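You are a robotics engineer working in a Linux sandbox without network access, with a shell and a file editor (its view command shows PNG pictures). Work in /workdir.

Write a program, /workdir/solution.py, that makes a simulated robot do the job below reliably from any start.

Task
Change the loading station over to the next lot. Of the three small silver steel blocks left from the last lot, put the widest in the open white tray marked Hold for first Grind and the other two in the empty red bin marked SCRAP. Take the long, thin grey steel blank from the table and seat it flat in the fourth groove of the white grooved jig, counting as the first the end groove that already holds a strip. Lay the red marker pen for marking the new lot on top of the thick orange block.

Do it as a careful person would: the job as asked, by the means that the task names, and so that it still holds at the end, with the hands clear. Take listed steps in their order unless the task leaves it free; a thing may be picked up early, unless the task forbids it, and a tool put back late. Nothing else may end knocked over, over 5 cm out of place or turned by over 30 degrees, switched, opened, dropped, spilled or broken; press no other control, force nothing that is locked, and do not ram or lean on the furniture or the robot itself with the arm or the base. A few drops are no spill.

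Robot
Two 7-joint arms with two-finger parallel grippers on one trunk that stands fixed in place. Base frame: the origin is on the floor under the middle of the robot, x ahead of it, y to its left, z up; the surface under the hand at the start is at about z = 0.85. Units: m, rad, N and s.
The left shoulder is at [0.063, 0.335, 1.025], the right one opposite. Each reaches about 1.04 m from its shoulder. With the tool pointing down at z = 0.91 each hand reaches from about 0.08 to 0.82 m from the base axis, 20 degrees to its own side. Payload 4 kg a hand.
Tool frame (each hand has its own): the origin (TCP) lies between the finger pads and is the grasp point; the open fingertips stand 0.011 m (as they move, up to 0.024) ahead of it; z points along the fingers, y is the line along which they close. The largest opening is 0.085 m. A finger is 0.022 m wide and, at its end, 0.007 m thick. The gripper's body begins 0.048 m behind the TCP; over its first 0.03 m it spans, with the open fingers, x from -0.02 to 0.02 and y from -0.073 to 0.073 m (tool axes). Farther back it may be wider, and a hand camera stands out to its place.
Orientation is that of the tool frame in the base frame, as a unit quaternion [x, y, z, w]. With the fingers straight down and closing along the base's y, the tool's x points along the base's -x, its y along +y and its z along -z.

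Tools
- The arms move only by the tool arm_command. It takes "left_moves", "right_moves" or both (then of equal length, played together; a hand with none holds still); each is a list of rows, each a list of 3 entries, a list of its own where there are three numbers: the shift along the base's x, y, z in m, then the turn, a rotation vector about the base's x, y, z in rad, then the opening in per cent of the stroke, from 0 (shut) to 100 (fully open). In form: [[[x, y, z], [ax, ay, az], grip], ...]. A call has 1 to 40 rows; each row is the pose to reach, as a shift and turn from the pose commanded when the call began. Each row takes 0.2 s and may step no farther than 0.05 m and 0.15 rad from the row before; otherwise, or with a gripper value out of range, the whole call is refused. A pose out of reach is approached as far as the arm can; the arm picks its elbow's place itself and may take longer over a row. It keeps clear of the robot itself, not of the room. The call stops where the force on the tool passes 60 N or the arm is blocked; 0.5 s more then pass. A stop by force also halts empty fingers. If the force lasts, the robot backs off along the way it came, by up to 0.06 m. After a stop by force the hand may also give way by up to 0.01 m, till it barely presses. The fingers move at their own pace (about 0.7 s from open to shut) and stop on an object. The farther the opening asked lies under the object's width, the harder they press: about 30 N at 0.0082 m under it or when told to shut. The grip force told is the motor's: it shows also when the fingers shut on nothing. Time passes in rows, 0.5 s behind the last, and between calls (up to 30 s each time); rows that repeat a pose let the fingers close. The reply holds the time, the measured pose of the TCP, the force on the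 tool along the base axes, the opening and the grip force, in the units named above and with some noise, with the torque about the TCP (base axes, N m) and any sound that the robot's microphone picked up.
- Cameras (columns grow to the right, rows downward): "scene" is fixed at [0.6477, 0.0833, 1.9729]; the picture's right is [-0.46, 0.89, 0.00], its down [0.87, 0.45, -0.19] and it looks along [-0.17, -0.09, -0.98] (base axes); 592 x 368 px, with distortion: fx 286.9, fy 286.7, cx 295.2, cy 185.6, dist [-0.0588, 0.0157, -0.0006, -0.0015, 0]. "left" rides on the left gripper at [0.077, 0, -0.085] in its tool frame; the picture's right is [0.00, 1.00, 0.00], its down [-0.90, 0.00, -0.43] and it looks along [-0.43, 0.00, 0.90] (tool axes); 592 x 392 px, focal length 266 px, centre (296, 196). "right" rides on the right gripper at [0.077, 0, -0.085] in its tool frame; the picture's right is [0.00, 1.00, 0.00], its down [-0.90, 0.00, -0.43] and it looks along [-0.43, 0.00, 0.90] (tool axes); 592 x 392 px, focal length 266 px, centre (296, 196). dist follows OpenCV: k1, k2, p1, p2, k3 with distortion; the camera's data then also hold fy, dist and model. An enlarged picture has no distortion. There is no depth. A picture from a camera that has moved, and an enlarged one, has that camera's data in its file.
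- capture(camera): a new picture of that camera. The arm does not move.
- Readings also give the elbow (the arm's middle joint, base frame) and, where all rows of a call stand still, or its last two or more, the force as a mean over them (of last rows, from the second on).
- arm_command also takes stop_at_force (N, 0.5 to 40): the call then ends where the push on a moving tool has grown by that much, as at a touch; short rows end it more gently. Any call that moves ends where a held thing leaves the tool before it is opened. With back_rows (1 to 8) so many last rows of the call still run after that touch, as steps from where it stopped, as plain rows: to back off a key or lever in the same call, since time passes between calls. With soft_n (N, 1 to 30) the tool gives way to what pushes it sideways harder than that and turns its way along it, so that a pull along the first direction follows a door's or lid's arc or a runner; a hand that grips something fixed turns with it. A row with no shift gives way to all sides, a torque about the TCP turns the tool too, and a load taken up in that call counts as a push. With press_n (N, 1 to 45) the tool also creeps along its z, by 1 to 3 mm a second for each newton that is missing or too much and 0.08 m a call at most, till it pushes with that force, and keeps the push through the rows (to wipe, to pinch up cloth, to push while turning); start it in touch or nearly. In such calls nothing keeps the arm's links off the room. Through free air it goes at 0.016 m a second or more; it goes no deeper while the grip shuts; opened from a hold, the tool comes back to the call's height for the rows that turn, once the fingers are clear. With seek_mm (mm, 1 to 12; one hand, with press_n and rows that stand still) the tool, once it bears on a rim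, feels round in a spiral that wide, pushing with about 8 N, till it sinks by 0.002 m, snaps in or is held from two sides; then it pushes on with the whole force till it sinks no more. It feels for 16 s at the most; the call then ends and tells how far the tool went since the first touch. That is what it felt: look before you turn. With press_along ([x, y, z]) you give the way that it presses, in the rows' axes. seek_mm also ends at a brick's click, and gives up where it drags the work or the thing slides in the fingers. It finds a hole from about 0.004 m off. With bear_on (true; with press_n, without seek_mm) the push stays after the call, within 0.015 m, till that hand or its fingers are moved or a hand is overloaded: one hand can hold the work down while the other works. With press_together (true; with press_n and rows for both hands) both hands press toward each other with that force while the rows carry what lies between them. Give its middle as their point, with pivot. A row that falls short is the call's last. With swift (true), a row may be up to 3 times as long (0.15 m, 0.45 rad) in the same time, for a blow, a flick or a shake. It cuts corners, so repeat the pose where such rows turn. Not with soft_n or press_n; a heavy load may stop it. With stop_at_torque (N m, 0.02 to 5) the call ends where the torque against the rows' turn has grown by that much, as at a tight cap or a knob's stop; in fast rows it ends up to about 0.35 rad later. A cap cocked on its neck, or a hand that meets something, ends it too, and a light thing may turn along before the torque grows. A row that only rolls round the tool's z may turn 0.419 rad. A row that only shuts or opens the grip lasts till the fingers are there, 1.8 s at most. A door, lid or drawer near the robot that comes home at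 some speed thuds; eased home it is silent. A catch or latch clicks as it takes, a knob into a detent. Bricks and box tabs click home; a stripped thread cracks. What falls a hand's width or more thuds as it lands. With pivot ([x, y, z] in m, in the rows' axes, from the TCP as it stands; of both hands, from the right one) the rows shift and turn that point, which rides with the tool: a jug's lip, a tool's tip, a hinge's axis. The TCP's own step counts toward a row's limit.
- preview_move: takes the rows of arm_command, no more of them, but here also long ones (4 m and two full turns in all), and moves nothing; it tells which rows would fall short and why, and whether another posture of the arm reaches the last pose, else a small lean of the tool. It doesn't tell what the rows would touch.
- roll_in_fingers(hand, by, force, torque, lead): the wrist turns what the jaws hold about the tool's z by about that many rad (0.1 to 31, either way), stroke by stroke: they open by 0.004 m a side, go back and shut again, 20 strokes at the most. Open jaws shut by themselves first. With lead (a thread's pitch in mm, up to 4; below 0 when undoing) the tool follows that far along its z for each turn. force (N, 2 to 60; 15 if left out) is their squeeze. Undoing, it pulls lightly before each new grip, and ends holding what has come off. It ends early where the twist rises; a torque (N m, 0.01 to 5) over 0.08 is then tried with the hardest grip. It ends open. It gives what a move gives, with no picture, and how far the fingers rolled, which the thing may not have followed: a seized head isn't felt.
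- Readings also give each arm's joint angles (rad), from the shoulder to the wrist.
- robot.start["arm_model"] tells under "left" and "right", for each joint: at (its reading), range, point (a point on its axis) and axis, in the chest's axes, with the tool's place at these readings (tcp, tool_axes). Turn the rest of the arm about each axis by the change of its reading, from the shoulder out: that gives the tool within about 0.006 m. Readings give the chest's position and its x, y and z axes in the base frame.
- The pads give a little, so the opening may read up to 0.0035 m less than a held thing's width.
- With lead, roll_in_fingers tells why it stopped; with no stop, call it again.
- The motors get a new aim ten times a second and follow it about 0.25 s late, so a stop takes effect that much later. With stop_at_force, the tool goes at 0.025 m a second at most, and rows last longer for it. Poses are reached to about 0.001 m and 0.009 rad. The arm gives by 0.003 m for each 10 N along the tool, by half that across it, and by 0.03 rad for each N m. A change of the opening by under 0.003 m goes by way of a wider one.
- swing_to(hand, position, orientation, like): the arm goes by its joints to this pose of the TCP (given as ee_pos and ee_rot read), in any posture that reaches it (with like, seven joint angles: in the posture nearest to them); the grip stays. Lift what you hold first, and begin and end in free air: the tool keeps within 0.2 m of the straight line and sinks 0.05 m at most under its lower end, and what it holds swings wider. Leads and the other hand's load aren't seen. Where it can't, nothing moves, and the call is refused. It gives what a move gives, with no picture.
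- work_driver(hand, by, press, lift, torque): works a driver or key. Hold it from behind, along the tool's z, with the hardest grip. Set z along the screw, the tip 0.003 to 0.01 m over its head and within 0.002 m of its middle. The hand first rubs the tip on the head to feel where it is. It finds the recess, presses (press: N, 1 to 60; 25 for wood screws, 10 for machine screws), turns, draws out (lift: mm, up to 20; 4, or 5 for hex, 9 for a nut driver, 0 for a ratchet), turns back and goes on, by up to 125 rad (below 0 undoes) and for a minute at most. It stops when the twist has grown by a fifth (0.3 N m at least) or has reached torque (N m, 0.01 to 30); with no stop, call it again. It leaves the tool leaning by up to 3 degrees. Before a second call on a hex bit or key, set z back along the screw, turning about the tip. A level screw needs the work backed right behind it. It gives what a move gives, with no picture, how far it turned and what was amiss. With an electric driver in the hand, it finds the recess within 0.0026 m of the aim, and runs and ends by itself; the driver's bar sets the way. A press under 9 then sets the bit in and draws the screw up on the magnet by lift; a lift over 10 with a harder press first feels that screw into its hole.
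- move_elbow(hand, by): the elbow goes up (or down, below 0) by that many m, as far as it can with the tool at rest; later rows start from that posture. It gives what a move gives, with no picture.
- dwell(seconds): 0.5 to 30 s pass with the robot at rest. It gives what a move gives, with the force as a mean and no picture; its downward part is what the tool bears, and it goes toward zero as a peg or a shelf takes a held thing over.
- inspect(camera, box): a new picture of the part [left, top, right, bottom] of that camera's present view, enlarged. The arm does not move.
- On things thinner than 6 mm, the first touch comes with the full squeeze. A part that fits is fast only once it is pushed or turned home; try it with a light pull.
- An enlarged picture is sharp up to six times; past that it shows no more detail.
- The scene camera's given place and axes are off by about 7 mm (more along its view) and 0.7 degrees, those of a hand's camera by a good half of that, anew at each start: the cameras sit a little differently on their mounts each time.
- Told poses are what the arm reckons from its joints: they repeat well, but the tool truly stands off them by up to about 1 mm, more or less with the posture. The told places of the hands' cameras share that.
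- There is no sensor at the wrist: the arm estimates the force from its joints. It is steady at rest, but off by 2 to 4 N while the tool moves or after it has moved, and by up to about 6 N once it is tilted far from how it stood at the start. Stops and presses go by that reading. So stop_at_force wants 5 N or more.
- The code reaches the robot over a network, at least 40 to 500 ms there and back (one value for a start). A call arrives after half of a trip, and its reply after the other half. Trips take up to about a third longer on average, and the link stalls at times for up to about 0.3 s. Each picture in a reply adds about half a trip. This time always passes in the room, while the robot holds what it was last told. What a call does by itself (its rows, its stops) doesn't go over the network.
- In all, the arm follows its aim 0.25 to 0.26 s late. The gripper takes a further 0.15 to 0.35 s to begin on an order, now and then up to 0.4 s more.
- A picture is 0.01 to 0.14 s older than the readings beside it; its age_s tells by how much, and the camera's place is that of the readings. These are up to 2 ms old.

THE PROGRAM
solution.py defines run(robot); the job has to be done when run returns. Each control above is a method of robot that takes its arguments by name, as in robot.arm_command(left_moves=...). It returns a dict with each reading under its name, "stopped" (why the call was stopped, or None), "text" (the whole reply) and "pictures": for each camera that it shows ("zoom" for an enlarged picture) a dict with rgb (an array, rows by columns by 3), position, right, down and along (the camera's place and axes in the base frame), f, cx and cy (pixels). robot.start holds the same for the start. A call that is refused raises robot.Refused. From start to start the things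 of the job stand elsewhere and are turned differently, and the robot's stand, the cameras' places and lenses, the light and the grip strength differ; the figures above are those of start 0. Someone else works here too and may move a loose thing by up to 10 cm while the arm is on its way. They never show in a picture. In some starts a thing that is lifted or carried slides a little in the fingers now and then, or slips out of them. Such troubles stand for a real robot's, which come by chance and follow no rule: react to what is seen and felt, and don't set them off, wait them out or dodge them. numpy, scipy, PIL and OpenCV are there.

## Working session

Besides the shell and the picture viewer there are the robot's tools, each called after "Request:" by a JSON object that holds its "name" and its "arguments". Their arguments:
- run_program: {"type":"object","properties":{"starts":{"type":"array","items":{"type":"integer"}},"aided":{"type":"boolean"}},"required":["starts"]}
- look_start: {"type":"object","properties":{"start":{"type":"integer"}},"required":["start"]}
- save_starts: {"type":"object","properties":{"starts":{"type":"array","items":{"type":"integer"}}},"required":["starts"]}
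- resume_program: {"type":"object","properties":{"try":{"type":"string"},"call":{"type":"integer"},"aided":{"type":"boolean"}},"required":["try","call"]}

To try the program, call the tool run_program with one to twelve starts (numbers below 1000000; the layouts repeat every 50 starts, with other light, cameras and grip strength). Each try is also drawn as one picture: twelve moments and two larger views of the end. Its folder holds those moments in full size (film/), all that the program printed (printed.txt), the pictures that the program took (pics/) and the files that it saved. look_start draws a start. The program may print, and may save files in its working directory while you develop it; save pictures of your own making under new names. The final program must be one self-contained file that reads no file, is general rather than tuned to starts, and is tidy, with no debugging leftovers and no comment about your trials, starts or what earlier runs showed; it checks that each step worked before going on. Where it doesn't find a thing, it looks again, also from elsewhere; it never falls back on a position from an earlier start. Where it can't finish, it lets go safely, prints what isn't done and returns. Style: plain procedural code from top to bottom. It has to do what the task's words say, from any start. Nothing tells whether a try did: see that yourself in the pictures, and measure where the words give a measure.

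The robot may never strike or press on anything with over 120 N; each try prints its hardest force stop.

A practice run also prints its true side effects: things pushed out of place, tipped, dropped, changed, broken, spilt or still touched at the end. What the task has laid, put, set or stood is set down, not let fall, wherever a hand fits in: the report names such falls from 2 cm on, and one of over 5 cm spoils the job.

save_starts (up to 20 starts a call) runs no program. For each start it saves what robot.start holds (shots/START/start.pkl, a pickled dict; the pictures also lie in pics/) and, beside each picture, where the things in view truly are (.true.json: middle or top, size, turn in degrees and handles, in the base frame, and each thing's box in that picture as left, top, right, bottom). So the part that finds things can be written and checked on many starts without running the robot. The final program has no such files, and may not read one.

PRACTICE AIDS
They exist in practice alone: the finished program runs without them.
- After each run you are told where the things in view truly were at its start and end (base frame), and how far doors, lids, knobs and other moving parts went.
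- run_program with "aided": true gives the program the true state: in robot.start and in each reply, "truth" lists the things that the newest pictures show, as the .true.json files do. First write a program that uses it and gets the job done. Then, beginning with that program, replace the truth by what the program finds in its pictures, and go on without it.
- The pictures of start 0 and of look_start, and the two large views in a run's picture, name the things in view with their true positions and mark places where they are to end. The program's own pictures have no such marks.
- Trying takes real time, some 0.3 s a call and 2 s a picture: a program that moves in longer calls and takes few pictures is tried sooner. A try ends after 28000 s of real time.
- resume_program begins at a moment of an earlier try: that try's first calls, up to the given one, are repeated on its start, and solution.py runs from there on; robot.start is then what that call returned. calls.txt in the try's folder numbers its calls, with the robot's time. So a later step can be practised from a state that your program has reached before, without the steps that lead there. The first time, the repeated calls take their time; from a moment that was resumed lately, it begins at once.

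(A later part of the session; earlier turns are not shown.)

Request:
{"name": "run_program", "arguments": {"starts": [0], "aided": true}}

```text
start 0: the program ran to its end; ended at 4 s after 8 calls; force stops 0; side effects: none; picture: runs/003_start0/film.png
truly, at the start (base frame, m): gauge block middle [0.344, -0.169, 0.854], turned 114.0 degrees; scrap bin middle [0.71, -0.211, 0.907], turned 0.0 degrees; gauge block middle [0.337, -0.288, 0.854], turned 126.0 degrees; gauge block middle [0.579, 0.214, 0.854], turned -21.0 degrees; parts tray middle [0.774, 0.287, 0.876], turned -179.0 degrees; steel blank middle [0.333, -0.003, 0.851], turned -76.0 degrees; fourth jig groove top [0.536, -0.136, 0.9], turned -90.0 degrees; marker pen middle [0.51, 0.174, 0.859], turned -73.0 degrees; stop block middle [0.559, 0.041, 0.875], turned -90.0 degrees; loading jig middle [0.536, -0.156, 0.878], turned -90.0 degrees; ground strip middle [0.536, -0.03, 0.902], turned 0.0 degrees
truly, at the end (base frame, m): gauge block middle [0.344, -0.169, 0.854], turned 114.0 degrees; scrap bin middle [0.71, -0.211, 0.907], turned 0.0 degrees; gauge block middle [0.337, -0.288, 0.854], turned 126.0 degrees; gauge block middle [0.579, 0.214, 0.854], turned -21.0 degrees; parts tray middle [0.774, 0.287, 0.876], turned -179.0 degrees; steel blank middle [0.333, -0.003, 0.851], turned -76.0 degrees; fourth jig groove top [0.536, -0.136, 0.9], turned -90.0 degrees; marker pen middle [0.51, 0.174, 0.859], turned -73.0 degrees; stop block middle [0.559, 0.041, 0.875], turned -90.0 degrees; loading jig middle [0.536, -0.156, 0.878], turned -90.0 degrees; ground strip middle [0.536, -0.03, 0.902], turned 0.0 degrees; plastic guide middle [0.47, -0.443, 0.86], turned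 -91.0 degrees; plastic spacer middle [0.457, -0.461, 0.86], turned -91.0 degrees; line two start button middle [0.873, -0.182, 0.982], slid to -0.0 (shut 0.0, open 0.004); plastic spacer middle [0.468, -0.469, 0.862], turned -95.0 degrees; plastic spacer middle [0.46, -0.469, 0.86], turned -91.0 degrees
truly, parts that move: line two start button slides from 0 (shut) to 4 (open) mm: -0 at the start, -0 to -0 on the way, -0 at the end
se from here)', 'right hand would fall short': 'row 1, 2 (row 1: the arm is stretched; short by 0.116 m and 0.0 rad; no clear posture reaches the last pose from here)', 'truth': [{'name': 'gauge block', 'centre': [0.344, -0.169, 0.854], 'size': [0.035, 0.005, 0.009], 'yaw': 114.0, 'tilt': 0, 'foot_top_z': [0.85, 0.859]}, {'name': 'scrap bin', 'centre': [0.71, -0.211, 0.907], 'size': [0.103, 0.302, 0.115], 'yaw': 0.0, 'tilt': 0, 'foot_top_z': [0.85, 0.965]}, {'name': 'gauge block', 'centre': [0.337, -0.288, 0.854], 'size': [0.035, 0.01, 0.009], 'yaw': 126.0, 'tilt': 0, 'foot_top_z': [0.85, 0.859]}, {'name': 'gauge block', 'centre': [0.579, 0.214, 0.854], 'size': [0.035, 0.02, 0.009], 'yaw': -21.0, 'tilt': 0, 'foot_top_z': [0.85, 0.859]}, {'name': 'parts tray', 'centre': [0.774, 0.287, 0.876], 'size': [0.258, 0.172, 0.052], 'yaw': -179.0, 'tilt': 0, 'foot_top_z': [0.85, 0.902]}, {'name': 'steel blank', 'centre': [0.333, -0.003, 0.851], 'size': [0.172, 0.012, 0.002], 'yaw': -76.0, 'tilt': 0, 'foot_top_z': [0.85, 0.852]}, {'name': 'fourth jig groove', 'top': [0.536, -0.136, 0.9], 'size': [0.015, 0.178], 'yaw': -90.0}, {'name': 'marker pen', 'centre': [0.51, 0.174, 0.859], 'size': [0.135, 0.02, 0.018], 'yaw': -73.0, 'tilt': 0, 'foot_top_z': [0.85, 0.868]}, {'name': 'stop block', 'centre': [0.559, 0.041, 0.875], 'size': [0.08, 0.2, 0.05], 'yaw':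 -90.0, 'tilt': 0, 'foot_top_z': [0.85, 0.9]}, {'name': 'loading jig', 'centre': [0.536, -0.156, 0.878], 'size': [0.305, 0.198, 0.056], 'yaw': -90.0, 'tilt': 0, 'foot_top_z': [0.85, 0.906]}, {'name': 'ground strip', 'centre': [0.536, -0.03, 0.902], 'size': [0.172, 0.012, 0.002], 'yaw': 0.0, 'tilt': 0, 'foot_top_z': [0.901, 0.903]}, {'name': 'plastic guide', 'centre': [0.47, -0.443, 0.86], 'size': [0.024, 0.274, 0.002], 'yaw': -91.0, 'tilt': 0, 'foot_top_z': [0.859, 0.86]}, {'name': 'plastic spacer', 'centre': [0.457, -0.461, 0.86], 'size': [0.007, 0.196, 0.002], 'yaw': -91.0, 'tilt': 0, 'foot_top_z': [0.859, 0.861]}, {'name': 'line two start button', 'centre': [0.873, -0.182, 0.982], 'handles': [[0.873, -0.182, 0.986]], 'moves': 'slides', 'axis': [0.0, 0.0, -1.0], 'now': -0.0, 'shut_open': [0.0, 0.004]}, {'name': 'plastic spacer', 'centre': [0.468, -0.469, 0.862], 'size': [0.007, 0.196, 0.002], 'yaw': -95.0, 'tilt': 0, 'foot_top_z': [0.861, 0.863]}, {'name': 'plastic spacer', 'centre': [0.46, -0.469, 0.86], 'size': [0.007, 0.196, 0.002], 'yaw': -91.0, 'tilt': 0, 'foot_top_z': [0.859, 0.861]}], 'pictures': {}, 'clock': 0}
```

```bash
cd /workdir; ls -R runs/003_start0; cut -c1-700 runs/003_start0/printed.txt; cat runs/003_start0/calls.txt | cut -c1-200
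```

```text
runs/003_start0:
calls.txt
film
film.png
log.pkl
pics
printed.txt
solution.py

runs/003_start0/film:
00_0s.png
01_0s.png
02_0s.png
03_0s.png
04_0s.png
05_0s.png
06_4s.png
07_4s.png
08_4s.png
09_4s.png
10_4s.png
11_4s.png

runs/003_start0/pics:
000_left.json
000_left.png
000_right.json
000_right.png
000_scene.json
000_scene.png
001_zoom.json
001_zoom.png
003_right.json
003_right.png
004_zoom.json
004_zoom.png
005_zoom.json
005_zoom.png
006_zoom.json
006_zoom.png
007_zoom.json
007_zoom.png
insp {'zoom': (373, 592, 3)} None
3.70 times; it has an f, cx and cy of its own
{'position': array([0.6477, 0.0833, 1.9729]), 'right': array([-0.4583,  0.8888,  0.    ]), 'down': array([ 0.8723,  0.4498, -0.1916]), 'along': array([-0.1703, -0.0878, -0.9815]), 'f': 1061.6, 'cx': 427.6, 'cy': 207.3, 'age_s': 0.037}
mv {} 2.4
clock: 2.4
left_ee_pos: [0.342, 0.1568, 1.216]
left_ee_rot: [0.0, 1.0, 0.0, 0.0]
left_contact_force: [-1.4, -0.2, 0.1]
left_torque: [0.09, -0.22, -0.02]
left_finger_gap: 0.0852
left_gripper_force: 0.1
left_joint angles: [0.515, 0.066, -0.037, 1.244, 0.003, 1.831, 2.592]
left_elbow: [0.0859, 0.3209, 1.4449]
right_ee_pos: [0.5008, -0.1361, 1.0495]
right_ee_rot: [0.0, 1.0, 0.0, -0.002]
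right_contact_force: [0.6, 0.2, 1.3]
right_torque: [0.09, 0.06, -0.14]
right_finger_gap: 0.0852
right_gripper_force: 0.2
right_joint angles: [0.436, 0.419, 0.042, 1.311, -0.019, 1.414, 2.745]
right_elbow: [0.2182, -0.2619, 1.4091]
right joints allow a turn about the tool's z of: [6.283, -0.349]
chest position: [0.0001, 0.0002, 1.025]
chest axes: [[1.0, 0.0, 0.0], [0.0, 1.0, 0.0], [0.0, 0.0, 1.0]]
dict_keys(['stopped', 'text', 'clock', 'left_ee_pos', 'left_ee_rot', 'left_contact_force', 'left_torque', 'left_finger_gap', 'left_gripper_force', 'left_joint angles', 'left_elbow', 'right_ee_pos', 'right_ee_rot', 'right_contact_force', 'right_torque', 'right_finger_gap', 'right_gripper_force', 'right_joint angles', 'right_elbow', "right joints allow a turn about the tool's z of", 'chest position', 'chest axes', 'truth', 'pictures'])
cap {'right': (392, 592, 3)} None
insp {'zoom': (392, 592, 3)} None
{'position': array([ 0.4241, -0.136 ,  1.1338]), 'right': array([-1.6e-03,  1.0e+00, -2.0e-04]), 'down': array([0.9029, 0.0015, 0.4299]), 'along': array([ 4.299e-01,  4.000e-04, -9.029e-01]), 'f': 531.6, 'cx': 0.0, 'cy': 192.0, 'age_s': 0.027}
insp {'zoom': (392, 592, 3)} None
{'position': array([ 0.424 , -0.136 ,  1.1339]), 'right': array([-1.6e-03,  1.0e+00, -2.0e-04]), 'down': array([0.9028, 0.0015, 0.4301]), 'along': array([ 4.301e-01,  4.000e-04, -9.028e-01]), 'f': 521.0, 'cx': 288.2, 'cy': 188.2, 'age_s': 0.038}
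insp {'zoom': (392, 592, 3)} None
{'position': array([ 0.4239, -0.1361,  1.1339]), 'right': array([-1.5e-03,  1.0e+00, -2.0e-04]), 'down': array([0.9028, 0.0014, 0.4301]), 'along': array([ 4.301e-01,  5.000e-04, -9.028e-01]), 'f': 786.8, 'cx': 284.2, 'cy': 580.2, 'age_s': 0.028}
insp {'zoom': (392, 592, 3)} None
{'position': array([ 0.4239, -0.1361,  1.134 ]), 'right': array([-1.5e-03,  1.0e+00, -2.0e-04]), 'down': array([0.9028, 0.0014, 0.4302]), 'along': array([ 4.302e-01,  5.000e-04, -9.028e-01]), 'f': 265.8, 'cx': 296.0, 'cy': 196.0, 'age_s': 0.039}
pv {} 0
{'stopped': None, 'text': 'right hand would fall short: row 1, 2 (row 1: the arm is stretched; short by 0.116 m and 0.0 rad; no clear posture reaches the last pose from here)', 'right hand would fall short': 'row 1, 2 (row 1: the arm is stretched; short by 0.116 m and 0.0 rad; no clear posture reaches the last pose from here)', 'truth': [{'name': 'gauge block', 'centre': [0.344, -0.169, 0.854], 'size': [0.035, 0.005, 0.009], 'yaw': 114.0, 'tilt': 0, 'foot_top_z': [0.85, 0.859]}, {'name': 'scrap bin', 'centre': [0.71, -0.211, 0.907], 'size': [0.103, 0.302, 0.115], 'yaw': 0.0, 'tilt': 0, 'foot_top_z': [0.85, 0.965]}, {'name': 'gauge block', 'centre': [0.337, -0.288, 0.854], 'size': [0.035, 0.0
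1 0.1 s inspect
2 2.4 s arm_command
3 2.5 s capture
4 2.7 s inspect
5 3.0 s inspect
6 3.1 s inspect
7 3.4 s inspect
8 3.6 s preview_move
```

View /workdir/runs/003_start0/film.png

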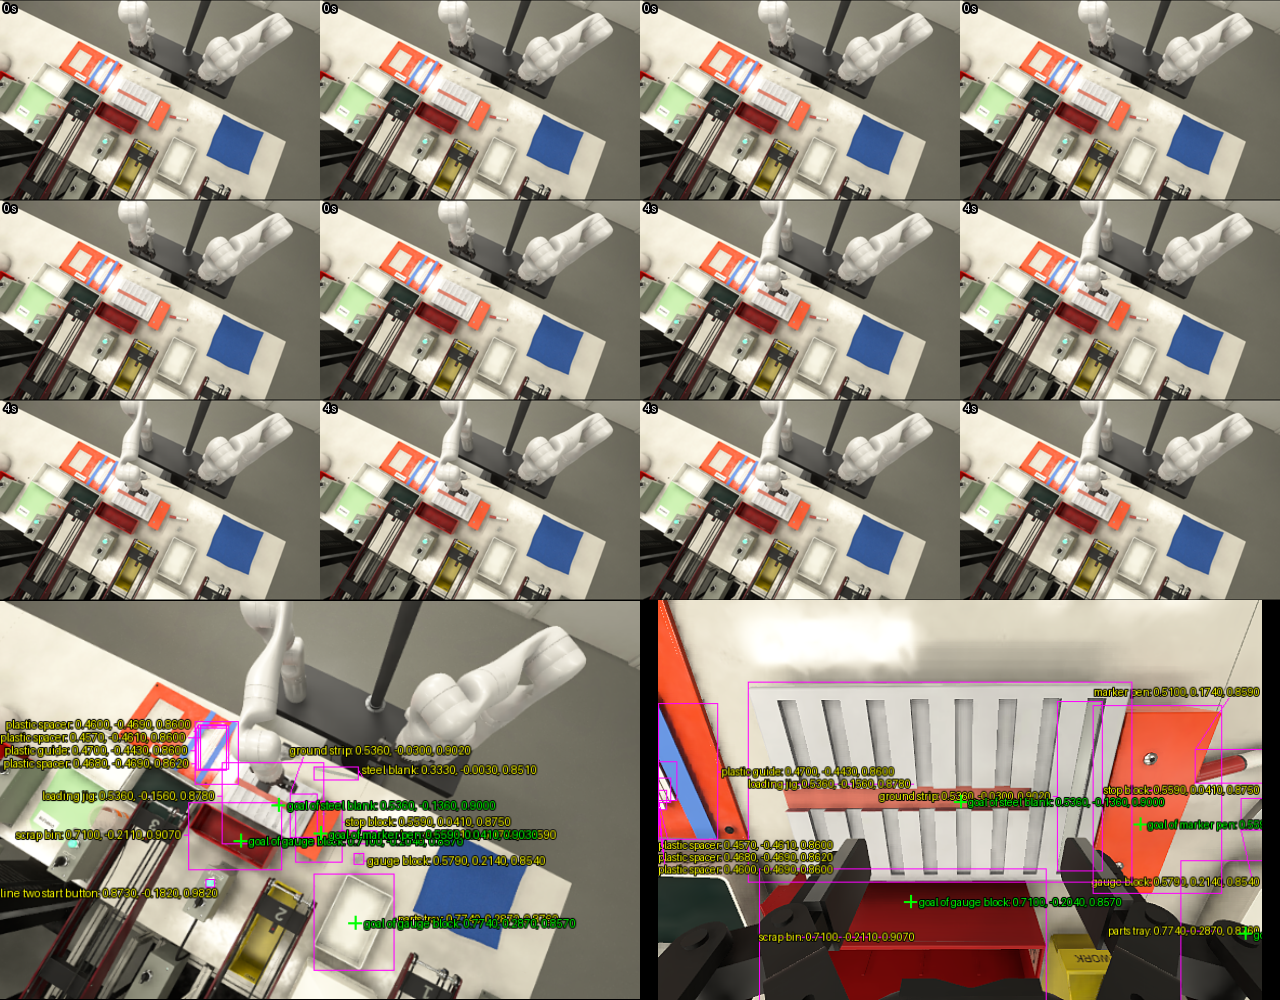

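```bash
cd /workdir; cat > mont.py <<'E'
import sys,cv2,numpy as np
def mont(files,out,cols=2,scale=1.0,labels=None):
    ims=[cv2.imread(f) if isinstance(f,str) else f for f in files]
    ims=[cv2.resize(i,None,fx=scale,fy=scale,interpolation=cv2.INTER_AREA if scale<1 else cv2.INTER_CUBIC) for i in ims]
    h=max(i.shape[0] for i in ims); w=max(i.shape[1] for i in ims)
    rows=(len(ims)+cols-1)//cols
    M=np.zeros((rows*h,cols*w,3),np.uint8)
    for k,i in enumerate(ims):
        if i.ndim==2: i=cv2.cvtColor(i,cv2.COLOR_GRAY2BGR)
        r,c=divmod(k,cols); M[r*h:r*h+i.shape[0],c*w:c*w+i.shape[1]]=i
        l=labels[k] if labels else (files[k].split('/')[-1][:-4] if isinstance(files[k],str) else str(k))
        cv2.putText(M,l,(c*w+3,r*h+13),0,0.45,(0,255,255),1)
    cv2.imwrite(out,M)
if __name__=='__main__':
    mont(sys.argv[4:],sys.argv[1],int(sys.argv[2]),float(sys.argv[3]))
E
P=runs/003_start0/pics; python3 mont.py pics/a.png 2 1.3 $P/001_zoom.png $P/003_right.png $P/004_zoom.png $P/005_zoom.png
```

```text
(no output)
```

View /workdir/pics/a.png

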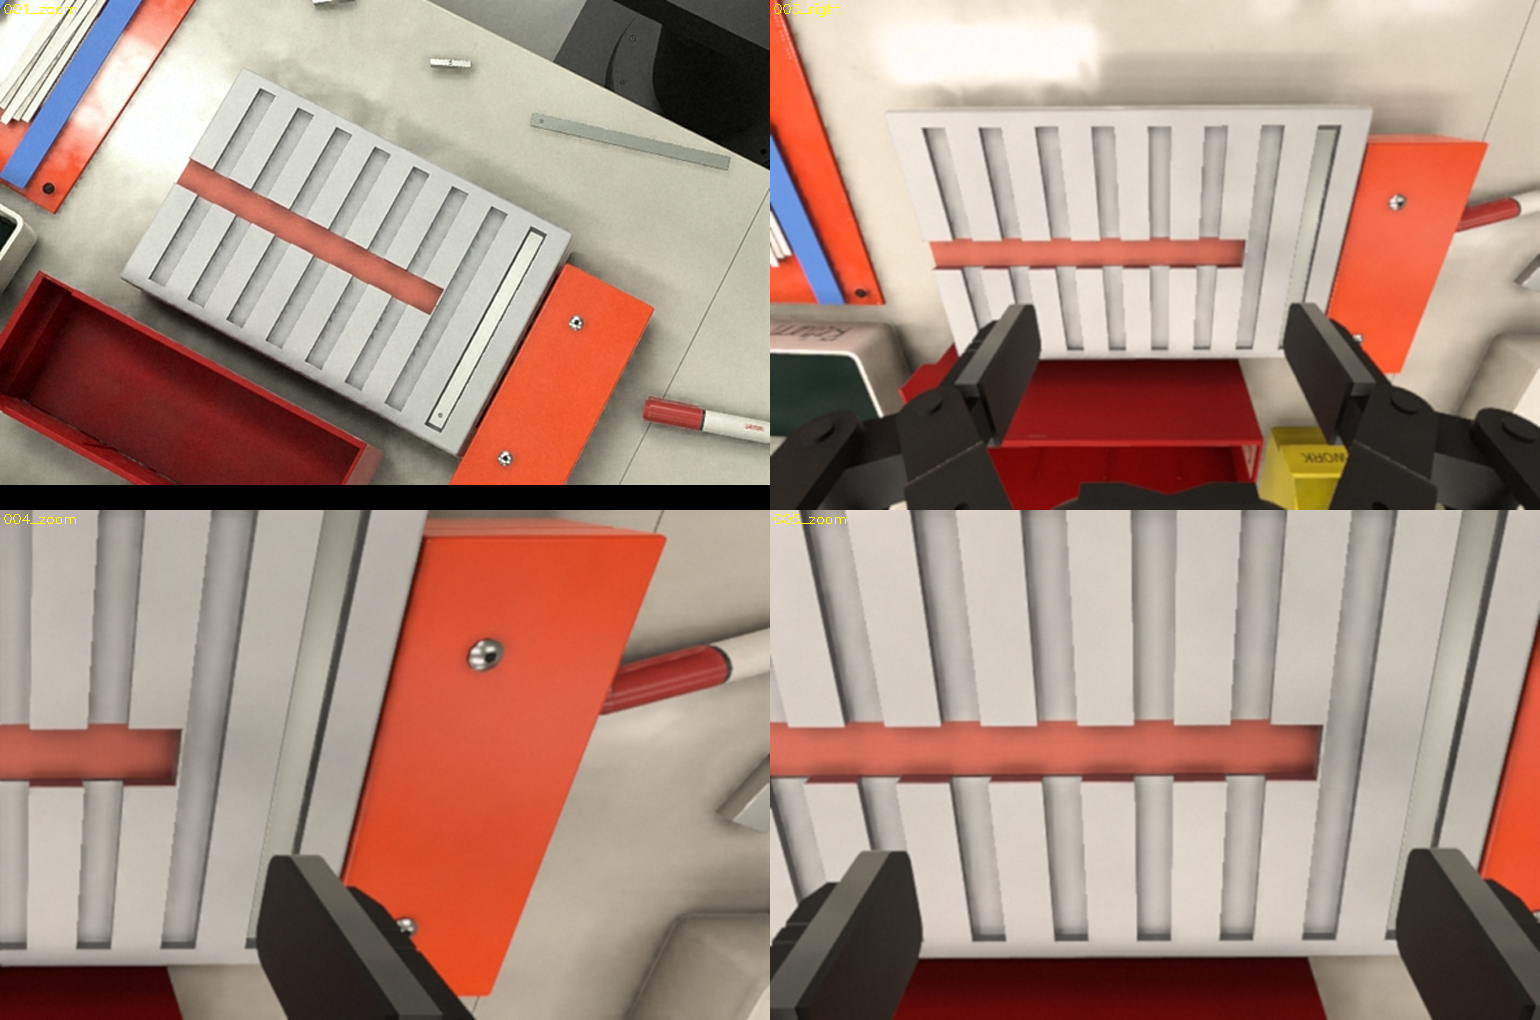

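```bash
cd /workdir; cat > util.py <<'E'
import numpy as np, cv2, pickle, json
def project(pic,P):
    d=np.asarray(P,float)-pic['position']
    z=d@pic['along']; x=d@pic['right']/z; y=d@pic['down']/z
    if 'dist' in pic:
        k1,k2,p1,p2,k3=pic['dist']; r=x*x+y*y; g=1+k1*r+k2*r*r+k3*r**3
        x,y=x*g+2*p1*x*y+p2*(r+2*x*x), y*g+p1*(r+2*y*y)+2*p2*x*y
    return np.stack([pic['cx']+pic['f']*x,pic['cy']+pic.get('fy',pic['f'])*y],-1)
def ortho(pic,x0,x1,y0,y1,z,res):
    X,Y=np.meshgrid(np.arange(x0,x1,res),np.arange(y0,y1,res),indexing='ij')
    uv=project(pic,np.stack([X,Y,np.full_like(X,z)],-1)).astype(np.float32)-0.5
    return cv2.remap(pic['rgb'],uv[...,0],uv[...,1],cv2.INTER_LINEAR)
def truth(s):
    T={}
    for c in ['scene','left','right']:
        for t in json.load(open(f'shots/{s}/pics/000_{c}.true.json'))['things']:
            n=t['name']
            if n=='gauge block': n+=str(int(t['size'][1]*1000))
            T[n]=t
    return T
def start(s): return pickle.load(open(f'shots/{s}/start.pkl','rb'))
E
python3 -c "
from util import *; from mont import mont
out=[];L=[]
for z in (0.85,1.0,1.05,1.1,1.15,1.2):
    st=[]
    for s in range(20):
        j=truth(s)['loading jig']['centre']
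        o=ortho(start(s)['pictures']['scene'],j[0]-0.3,j[0]+0.7,j[1]-0.6,j[1]+0.9,z,0.002).astype(np.float32)
        o[o.sum(2)==0]=np.nan
        st.append(o)
    m=np.nan_to_num(np.nanmedian(st,0)).astype(np.uint8)[...,::-1].copy()
    for k in range(0,750,50): cv2.line(m,(k,0),(k,8),(0,255,0))
    for k in range(0,500,50): cv2.line(m,(0,k),(8,k),(0,255,0))
    out.append(m);L.append(str(z))
mont(out,'pics/a.png',2,1,L)
" 2>/dev/null
```

```text
(no output)
```

View /workdir/pics/a.png

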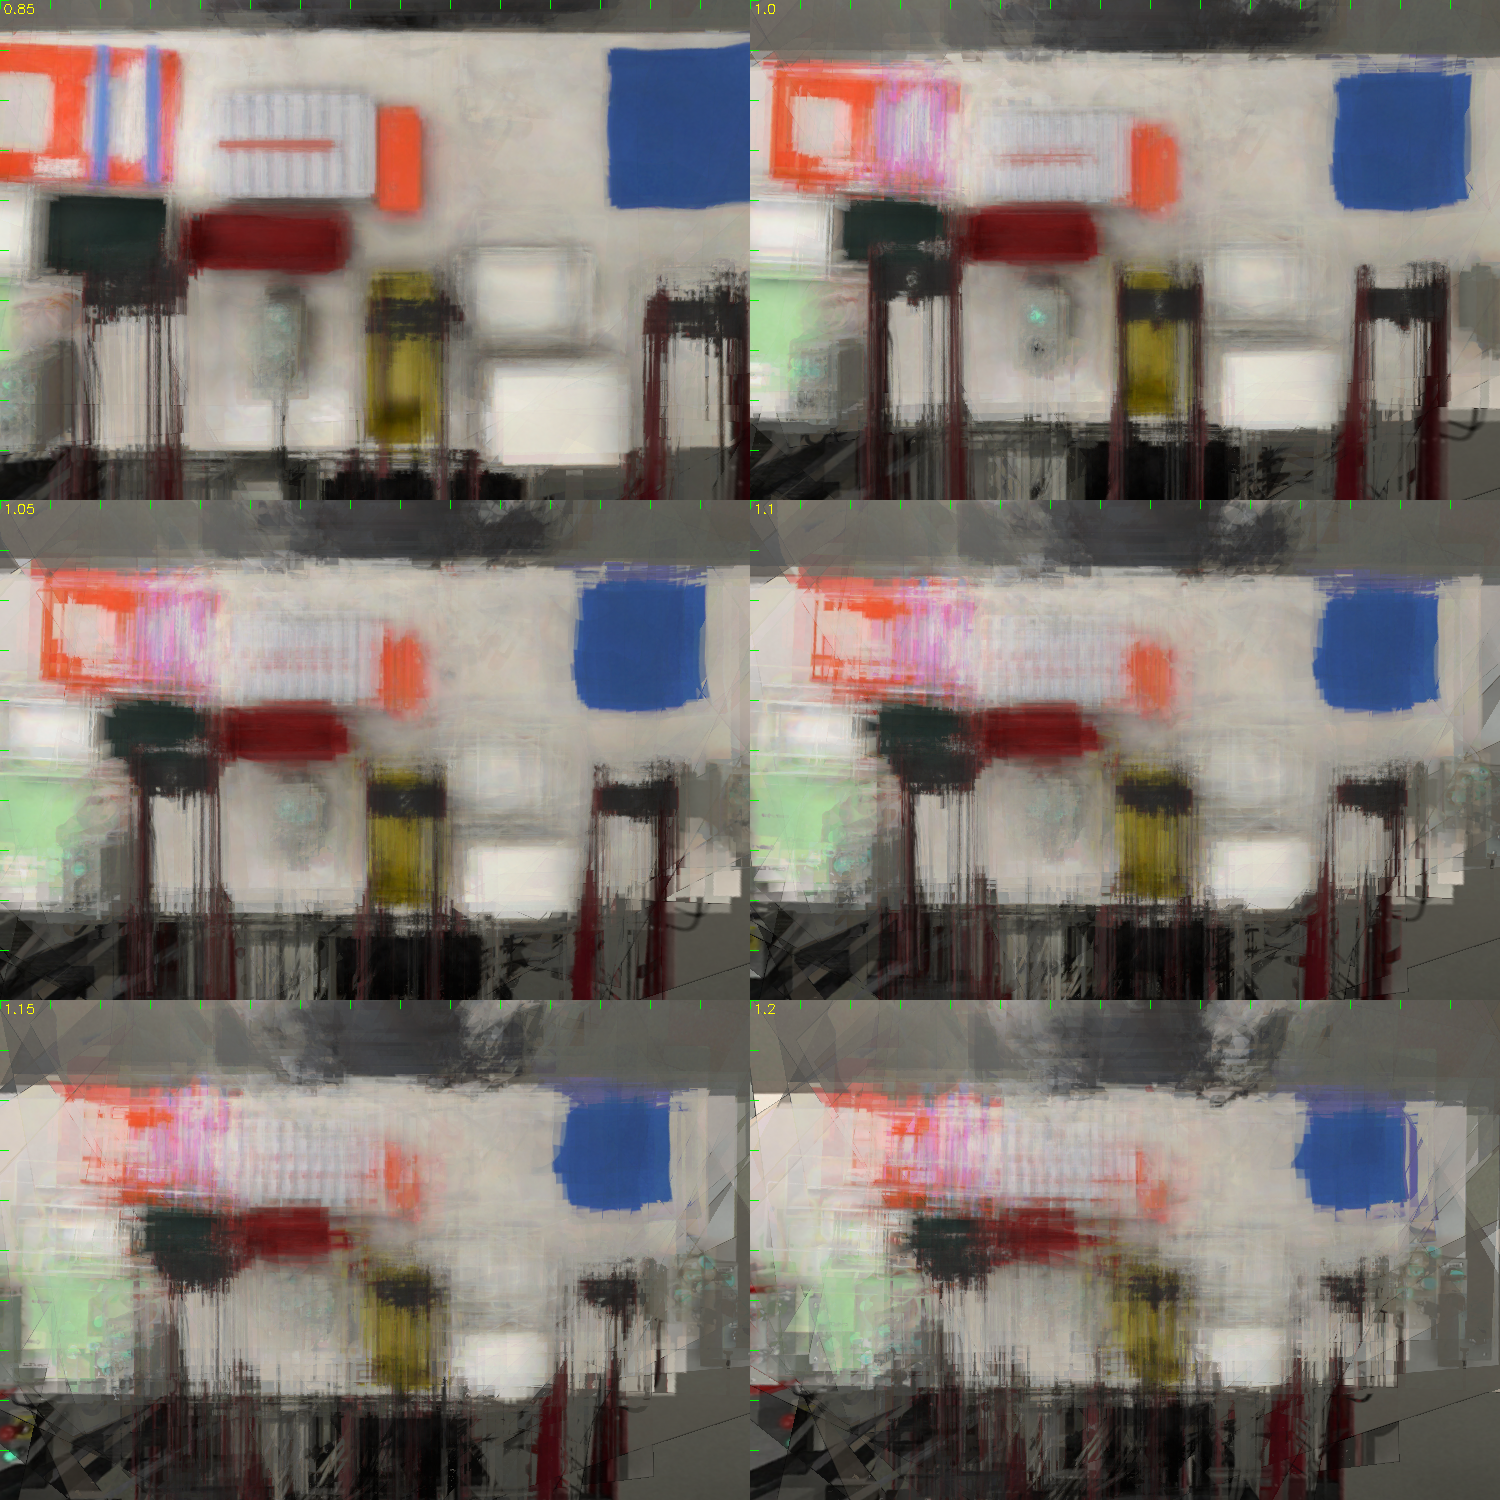

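```bash
cd /workdir; cat > lib0.py <<'E'
import numpy as np, pickle, time, cv2
from scipy.spatial.transform import Rotation as Rot
DOWN=Rot.from_quat([0,1,0,0])
S={}
def ori(yaw,tilt=0,side=0): return Rot.from_euler('z',yaw,degrees=True)*DOWN*Rot.from_euler('y',tilt,degrees=True)*Rot.from_euler('x',side,degrees=True)
def init(robot):
    S.update(robot=robot,r=robot.start,ang={'left':np.zeros(3),'right':np.zeros(3)},grip={'left':100,'right':100},log=[])
def rows(h,p,ang,grip,n=None,step=0.045):
    p0=np.array(S['r'][h+'_ee_pos']); R0=Rot.from_quat(S['r'][h+'_ee_rot']); a0=S['ang'][h]; ang=np.array(ang,float)
    if n is None: return max(1,int(np.ceil(max(np.linalg.norm(p-p0)/step,np.abs(ang-a0).sum()/7.8))))
    return [[list((p-p0)*k/n),list((ori(*(a0+(ang-a0)*k/n))*R0.inv()).as_rotvec()),grip] for k in range(1,n+1)]
def go(goals,step=0.045,hold=0,**kw):
    G={h:(np.array(g[0],float),np.array(list(g[1])+[0]*(3-len(g[1])),float),g[2]) for h,g in goals.items()}
    n=max(rows(h,*g,step=step) for h,g in G.items())
    if n+hold>40:
        go({h:((g[0]+S['r'][h+'_ee_pos'])/2,(g[1]+S['ang'][h])/2,g[2]) for h,g in G.items()},step,**kw)
        return go(goals,step,hold,**kw)
    a={h+'_moves':rows(h,*g,n=n) for h,g in G.items()}
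    for v in a.values(): v+= [v[-1]]*hold
    r=S['robot'].arm_command(**a,**kw); S['r']=r
    for h,g in G.items():
        S['ang'][h]=g[1]; S['grip'][h]=g[2]
        e=np.array(r[h+'_ee_pos'])-g[0]; er=(Rot.from_quat(r[h+'_ee_rot'])*ori(*g[1]).inv()).as_rotvec()
        print(h,np.round(g[0],4),g[1],g[2],'err',np.round(e*1000,1),np.round(np.degrees(er),2),'F',r[h+'_contact_force'],'gap',r[h+'_finger_gap'],r[h+'_gripper_force'],'j',r[h+'_joint angles'],r['stopped'] or '')
    return r
def mv(h,p,ang,grip,**kw): return go({h:(p,ang,grip)},**kw)
def pic(name,cam,box=None):
    r=S['robot'].capture(camera=cam) if box is None else S['robot'].inspect(camera=cam,box=[float(b) for b in box])
    p=r['pictures'][cam if box is None else 'zoom']
    S['log'].append(dict(name=name,cam=cam,pic=p,state={k:v for k,v in S['r'].items() if k not in('pictures','truth')},truth=r.get('truth')))
    return p
def save(): pickle.dump(S['log'],open('log.pkl','wb'))
def truth(r):
    T={}
    for t in r['truth']:
        n=t['name']
        if n=='gauge block': n+=str(int(t['size'][1]*1000))
        T[n]=t
    return T
E
cat > ex.py <<'E'
def run(robot):
    init(robot)
    go({'left':((0.30,0.22,1.12),(0,0,0),100),'right':((0.33,-0.12,1.08),(0,),100)})
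    # left looks along -y
    for side in (-85,85):
        z=ori(0,0,side).apply([0,0,1])
        if z[1]<0: break
    go({'left':((0.30,0.14,1.16),(0,25,side),100),'right':((0.33,-0.12,1.08),(0,),100)})
    pic('a','left')
    mv('right',(0.33,-0.12,1.08),(0,),0,hold=4); pic('b','left')
    mv('right',(0.33,-0.12,1.08),(-90,),0); pic('c','left')
    mv('right',(0.33,-0.12,1.08),(-90,),30,hold=4); pic('d','left')
    mv('right',(0.33,-0.12,1.08),(-90,),100,hold=4); pic('e','left')
    mv('right',(0.33,-0.12,1.08),(-270,),0,hold=4); pic('f','left')
    pic('g','right')
    save()
E
cat lib0.py ex.py > solution.py
```

```text
(no output)
```

Request:
{"name": "run_program", "arguments": {"starts": [0], "aided": true}}

```text
start 0: the program ran to its end; ended at 23 s after 14 calls; force stops 0; side effects: none; picture: runs/004_start0/film.png
truly, at the start (base frame, m): gauge block middle [0.344, -0.169, 0.854], turned 114.0 degrees; scrap bin middle [0.71, -0.211, 0.907], turned 0.0 degrees; gauge block middle [0.337, -0.288, 0.854], turned 126.0 degrees; gauge block middle [0.579, 0.214, 0.854], turned -21.0 degrees; parts tray middle [0.774, 0.287, 0.876], turned -179.0 degrees; steel blank middle [0.333, -0.003, 0.851], turned -76.0 degrees; fourth jig groove top [0.536, -0.136, 0.9], turned -90.0 degrees; marker pen middle [0.51, 0.174, 0.859], turned -73.0 degrees; stop block middle [0.559, 0.041, 0.875], turned -90.0 degrees; loading jig middle [0.536, -0.156, 0.878], turned -90.0 degrees; ground strip middle [0.536, -0.03, 0.902], turned 0.0 degrees
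truly, at the end (base frame, m): gauge block middle [0.344, -0.169, 0.854], turned 114.0 degrees; scrap bin middle [0.71, -0.211, 0.907], turned 0.0 degrees; gauge block middle [0.337, -0.288, 0.854], turned 126.0 degrees; gauge block middle [0.579, 0.214, 0.854], turned -21.0 degrees; parts tray middle [0.774, 0.287, 0.876], turned -179.0 degrees; steel blank middle [0.333, -0.003, 0.851], turned -76.0 degrees; fourth jig groove top [0.536, -0.136, 0.9], turned -90.0 degrees; marker pen middle [0.51, 0.174, 0.859], turned -73.0 degrees; stop block middle [0.559, 0.041, 0.875], turned -90.0 degrees; loading jig middle [0.536, -0.156, 0.878], turned -90.0 degrees; ground strip middle [0.536, -0.03, 0.902], turned 0.0 degrees; plastic guide middle [0.47, -0.443, 0.86], turned -91.0 degrees; plastic spacer middle [0.457, -0.461, 0.86], turned -91.0 degrees; plastic spacer middle [0.46, -0.469, 0.86], turned -91.0 degrees; plastic spacer middle [0.468, -0.469, 0.862], turned -95.0 degrees; plastic spacer middle [0.465, -0.477, 0.86], turned -91.0 degrees
left [0.3  0.22 1.12] [0. 0. 0.] 100 err [-0.3  0.1  0. ] [0. 0. 0.] F [0.9, -1.4, -0.8] gap 0.0852 0.0 j [0.44, -0.12, 0.014, 1.733, 0.0, 1.529, 2.716] 
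right [ 0.33 -0.12  1.08] [0. 0. 0.] 100 err [-0.5  0.5 -0.4] [-0.23  0.11  0.  ] F [0.5, -0.4, 0.8] gap 0.0852 0.1 j [0.602, 0.082, -0.065, 1.665, 0.007, 1.398, 2.475] 
left [0.3  0.14 1.16] [ 0. 25. 85.] 100 err [ 0.1  0.1 -0.1] [-0.26  0.19  0.01] F [1.4, -0.7, -2.5] gap 0.0852 0.0 j [1.691, -1.035, 1.363, 2.314, -0.658, 0.75, 2.939] 
right [ 0.33 -0.12  1.08] [0. 0. 0.] 100 err [ 0.7 -0.4  0.1] [0. 0. 0.] F [0.0, -0.7, 0.4] gap 0.0852 0.0 j [0.599, 0.08, -0.061, 1.665, 0.005, 1.396, 2.482] 
right [ 0.33 -0.12  1.08] [0. 0. 0.] 0 err [-0.5  0.1  0.4] [0. 0. 0.] F [0.4, -0.9, 0.3] gap 0.0 24.0 j [0.6, 0.079, -0.063, 1.667, 0.005, 1.396, 2.478] 
right [ 0.33 -0.12  1.08] [-90.   0.   0.] 0 err [0.1 0.  0. ] [ 0.  0. -0.] F [0.4, 0.1, 0.5] gap 0.0 24.5 j [0.648, 0.077, -0.009, 1.669, 0.0, 1.395, 0.913] 
right [ 0.33 -0.12  1.08] [-90.   0.   0.] 30 err [ 0.   0.  -0.1] [ 0.08 -0.08  0.08] F [0.0, -0.4, 0.4] gap 0.0261 0.0 j [0.648, 0.077, -0.01, 1.67, 0.002, 1.395, 0.915] 
right [ 0.33 -0.12  1.08] [-90.   0.   0.] 100 err [ 0.1  0.  -0.1] [ 0.08 -0.08  0.08] F [0.0, -0.4, 0.3] gap 0.0852 0.2 j [0.648, 0.077, -0.01, 1.67, 0.002, 1.395, 0.915] 
right [ 0.33 -0.12  1.08] [-270.    0.    0.] 0 err [0.1 0.2 0.1] [ 0.24 -0.08 -0.16] F [0.1, -0.4, -0.6] gap 0.0 23.3 j [0.749, 0.072, 0.103, 1.676, -0.01, 1.391, -2.217]
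```

```bash
cd /workdir; cat > grid.py <<'E'
from util import *; from mont import mont
from scipy.spatial.transform import Rotation as Rot
L=pickle.load(open('runs/004_start0/log.pkl','rb'))
out=[]
for l in L[:6]:
    p=l['pic']; c=np.array(l['state']['right_ee_pos'])
    res=0.0005
    Z,X=np.meshgrid(np.arange(0.22,-0.04,-res),np.arange(-0.12,0.12,res),indexing='ij')
    uv=project(p,c+np.stack([X,0*X,Z],-1)).astype(np.float32)-0.5
    o=cv2.remap(p['rgb'],uv[...,0],uv[...,1],cv2.INTER_CUBIC)[...,::-1].copy()
    o=(255*(o/255.)**0.6).astype(np.uint8)
    for k in range(0,520,40): cv2.line(o,(0,k),(480,k),(0,255,0) if k!=440 else (0,0,255),1)
    for k in range(0,480,40): cv2.line(o,(k,0),(k,520),(0,255,0) if k!=240 else (0,0,255),1)
    out.append(o); print(p['position']-c)
mont(out,'pics/a.png',3)
E
python3 grid.py
```

```text
[-0.0974  0.3445  0.119 ]
[-0.0966  0.3436  0.1186]
[-0.0972  0.3437  0.119 ]
[-0.0971  0.3437  0.1191]
[-0.0972  0.3437  0.1191]
[-0.0972  0.3435  0.1189]
```

View /workdir/pics/a.png

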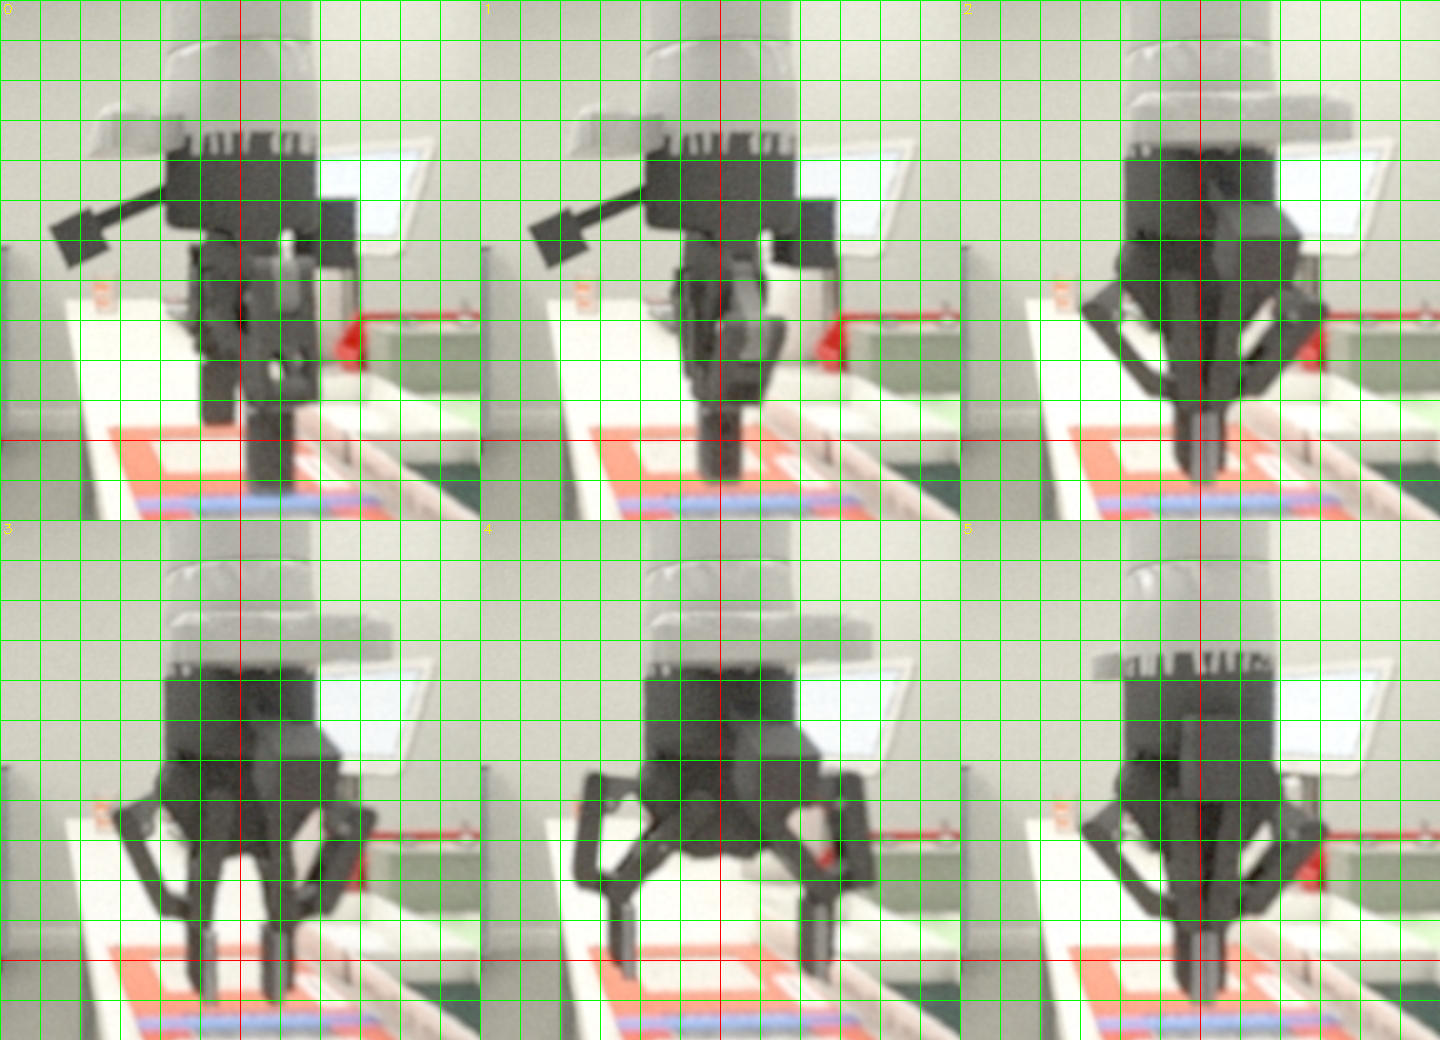

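```bash
cd /workdir; cat >> lib0.py <<'E'
def project(pic,P):
    d=np.asarray(P,float)-pic['position']
    z=d@pic['along']; x=d@pic['right']/z; y=d@pic['down']/z
    return np.stack([pic['cx']+pic['f']*x,pic['cy']+pic.get('fy',pic['f'])*y],-1)
def boxfor(pic,pts):
    uv=project(pic,pts); H,W=pic['rgb'].shape[:2]
    a=np.clip(uv.min(0),0,[W-20,H-20]); b=np.clip(uv.max(0),a+20,[W,H])
    return [a[0],a[1],b[0],b[1]]
def sq(c,r,z=0.85): return [[c[0]+a*r,c[1]+b*r,z] for a in(-1,1) for b in (-1,1)]
def wrap(h,yaw):
    return -((-yaw+15)%180-15) if h=='right' else (yaw+15)%180-15
E
cat > ex.py <<'E'
PARK={'left':((0.22,0.56,1.15),(30,),100),'right':((0.22,-0.58,1.15),(-30,),100)}
def run(robot):
    init(robot)
    T=truth(robot.start)
    go({'left':((0.52,0.17,1.18),(0,22),100),'right':((0.50,-0.2,1.18),(0,22),100)})
    for h in ('left','right'):
        pic('over',h)
        pic('overz',h,[98,0,394,196]) ; pic('overz',h,[198,70,494,266])
    go({h:(g[0],(0,),100) for h,g in PARK.items()})
    p=pic('scene','scene')
    T.update(truth({'truth':S['log'][-1]['truth']}))
    for c in ((0.36,-0.25),(0.33,0.1),(0.55,0.18)):
        pic('scenez','scene',boxfor(p,sq(c,0.15)))
    pic('sceneb','scene',boxfor(p,sq((0.58,-0.2),0.25)))
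    pic('sceneb','scene',boxfor(p,sq((0.65,0.2),0.25)))
    for h,names in (('right',['gauge block5','gauge block10','steel blank','fourth jig groove','scrap bin']),('left',['gauge block20','marker pen','stop block','parts tray'])):
        for n in names:
            T.update(truth({'truth':S['log'][-1]['truth']}))
            t=T[n]; c=t.get('centre',t.get('top')); yaw=wrap(h,t['yaw']); z=0.98
            if n=='fourth jig groove': yaw=0; z=1.03
            if n=='scrap bin': yaw=0; z=1.15; 
            if n=='stop block': yaw=0; z=1.03
            if n=='parts tray': yaw=0; z=1.15; c=[c[0]-0.08,c[1]]
            cur=S['r'][h+'_ee_pos']
            if z>1.1: mv(h,(cur[0],cur[1],z),S['ang'][h],100)
            mv(h,(c[0],c[1],z),(yaw,),100)
            p=pic(n,h)
            if 'gauge' in n: pic(n+'z',h,boxfor(p,sq(c,0.04)))
            if 'blank' in n or 'groove' in n : pic(n+'z',h,[148,60,444,256])
        cur=S['r'][h+'_ee_pos']
        mv(h,(0.4,cur[1],1.15),(0,),100)
        mv(h,PARK[h][0],(0,),100)
    save()
E
cat lib0.py ex.py > solution.py
```

```text
(no output)
```

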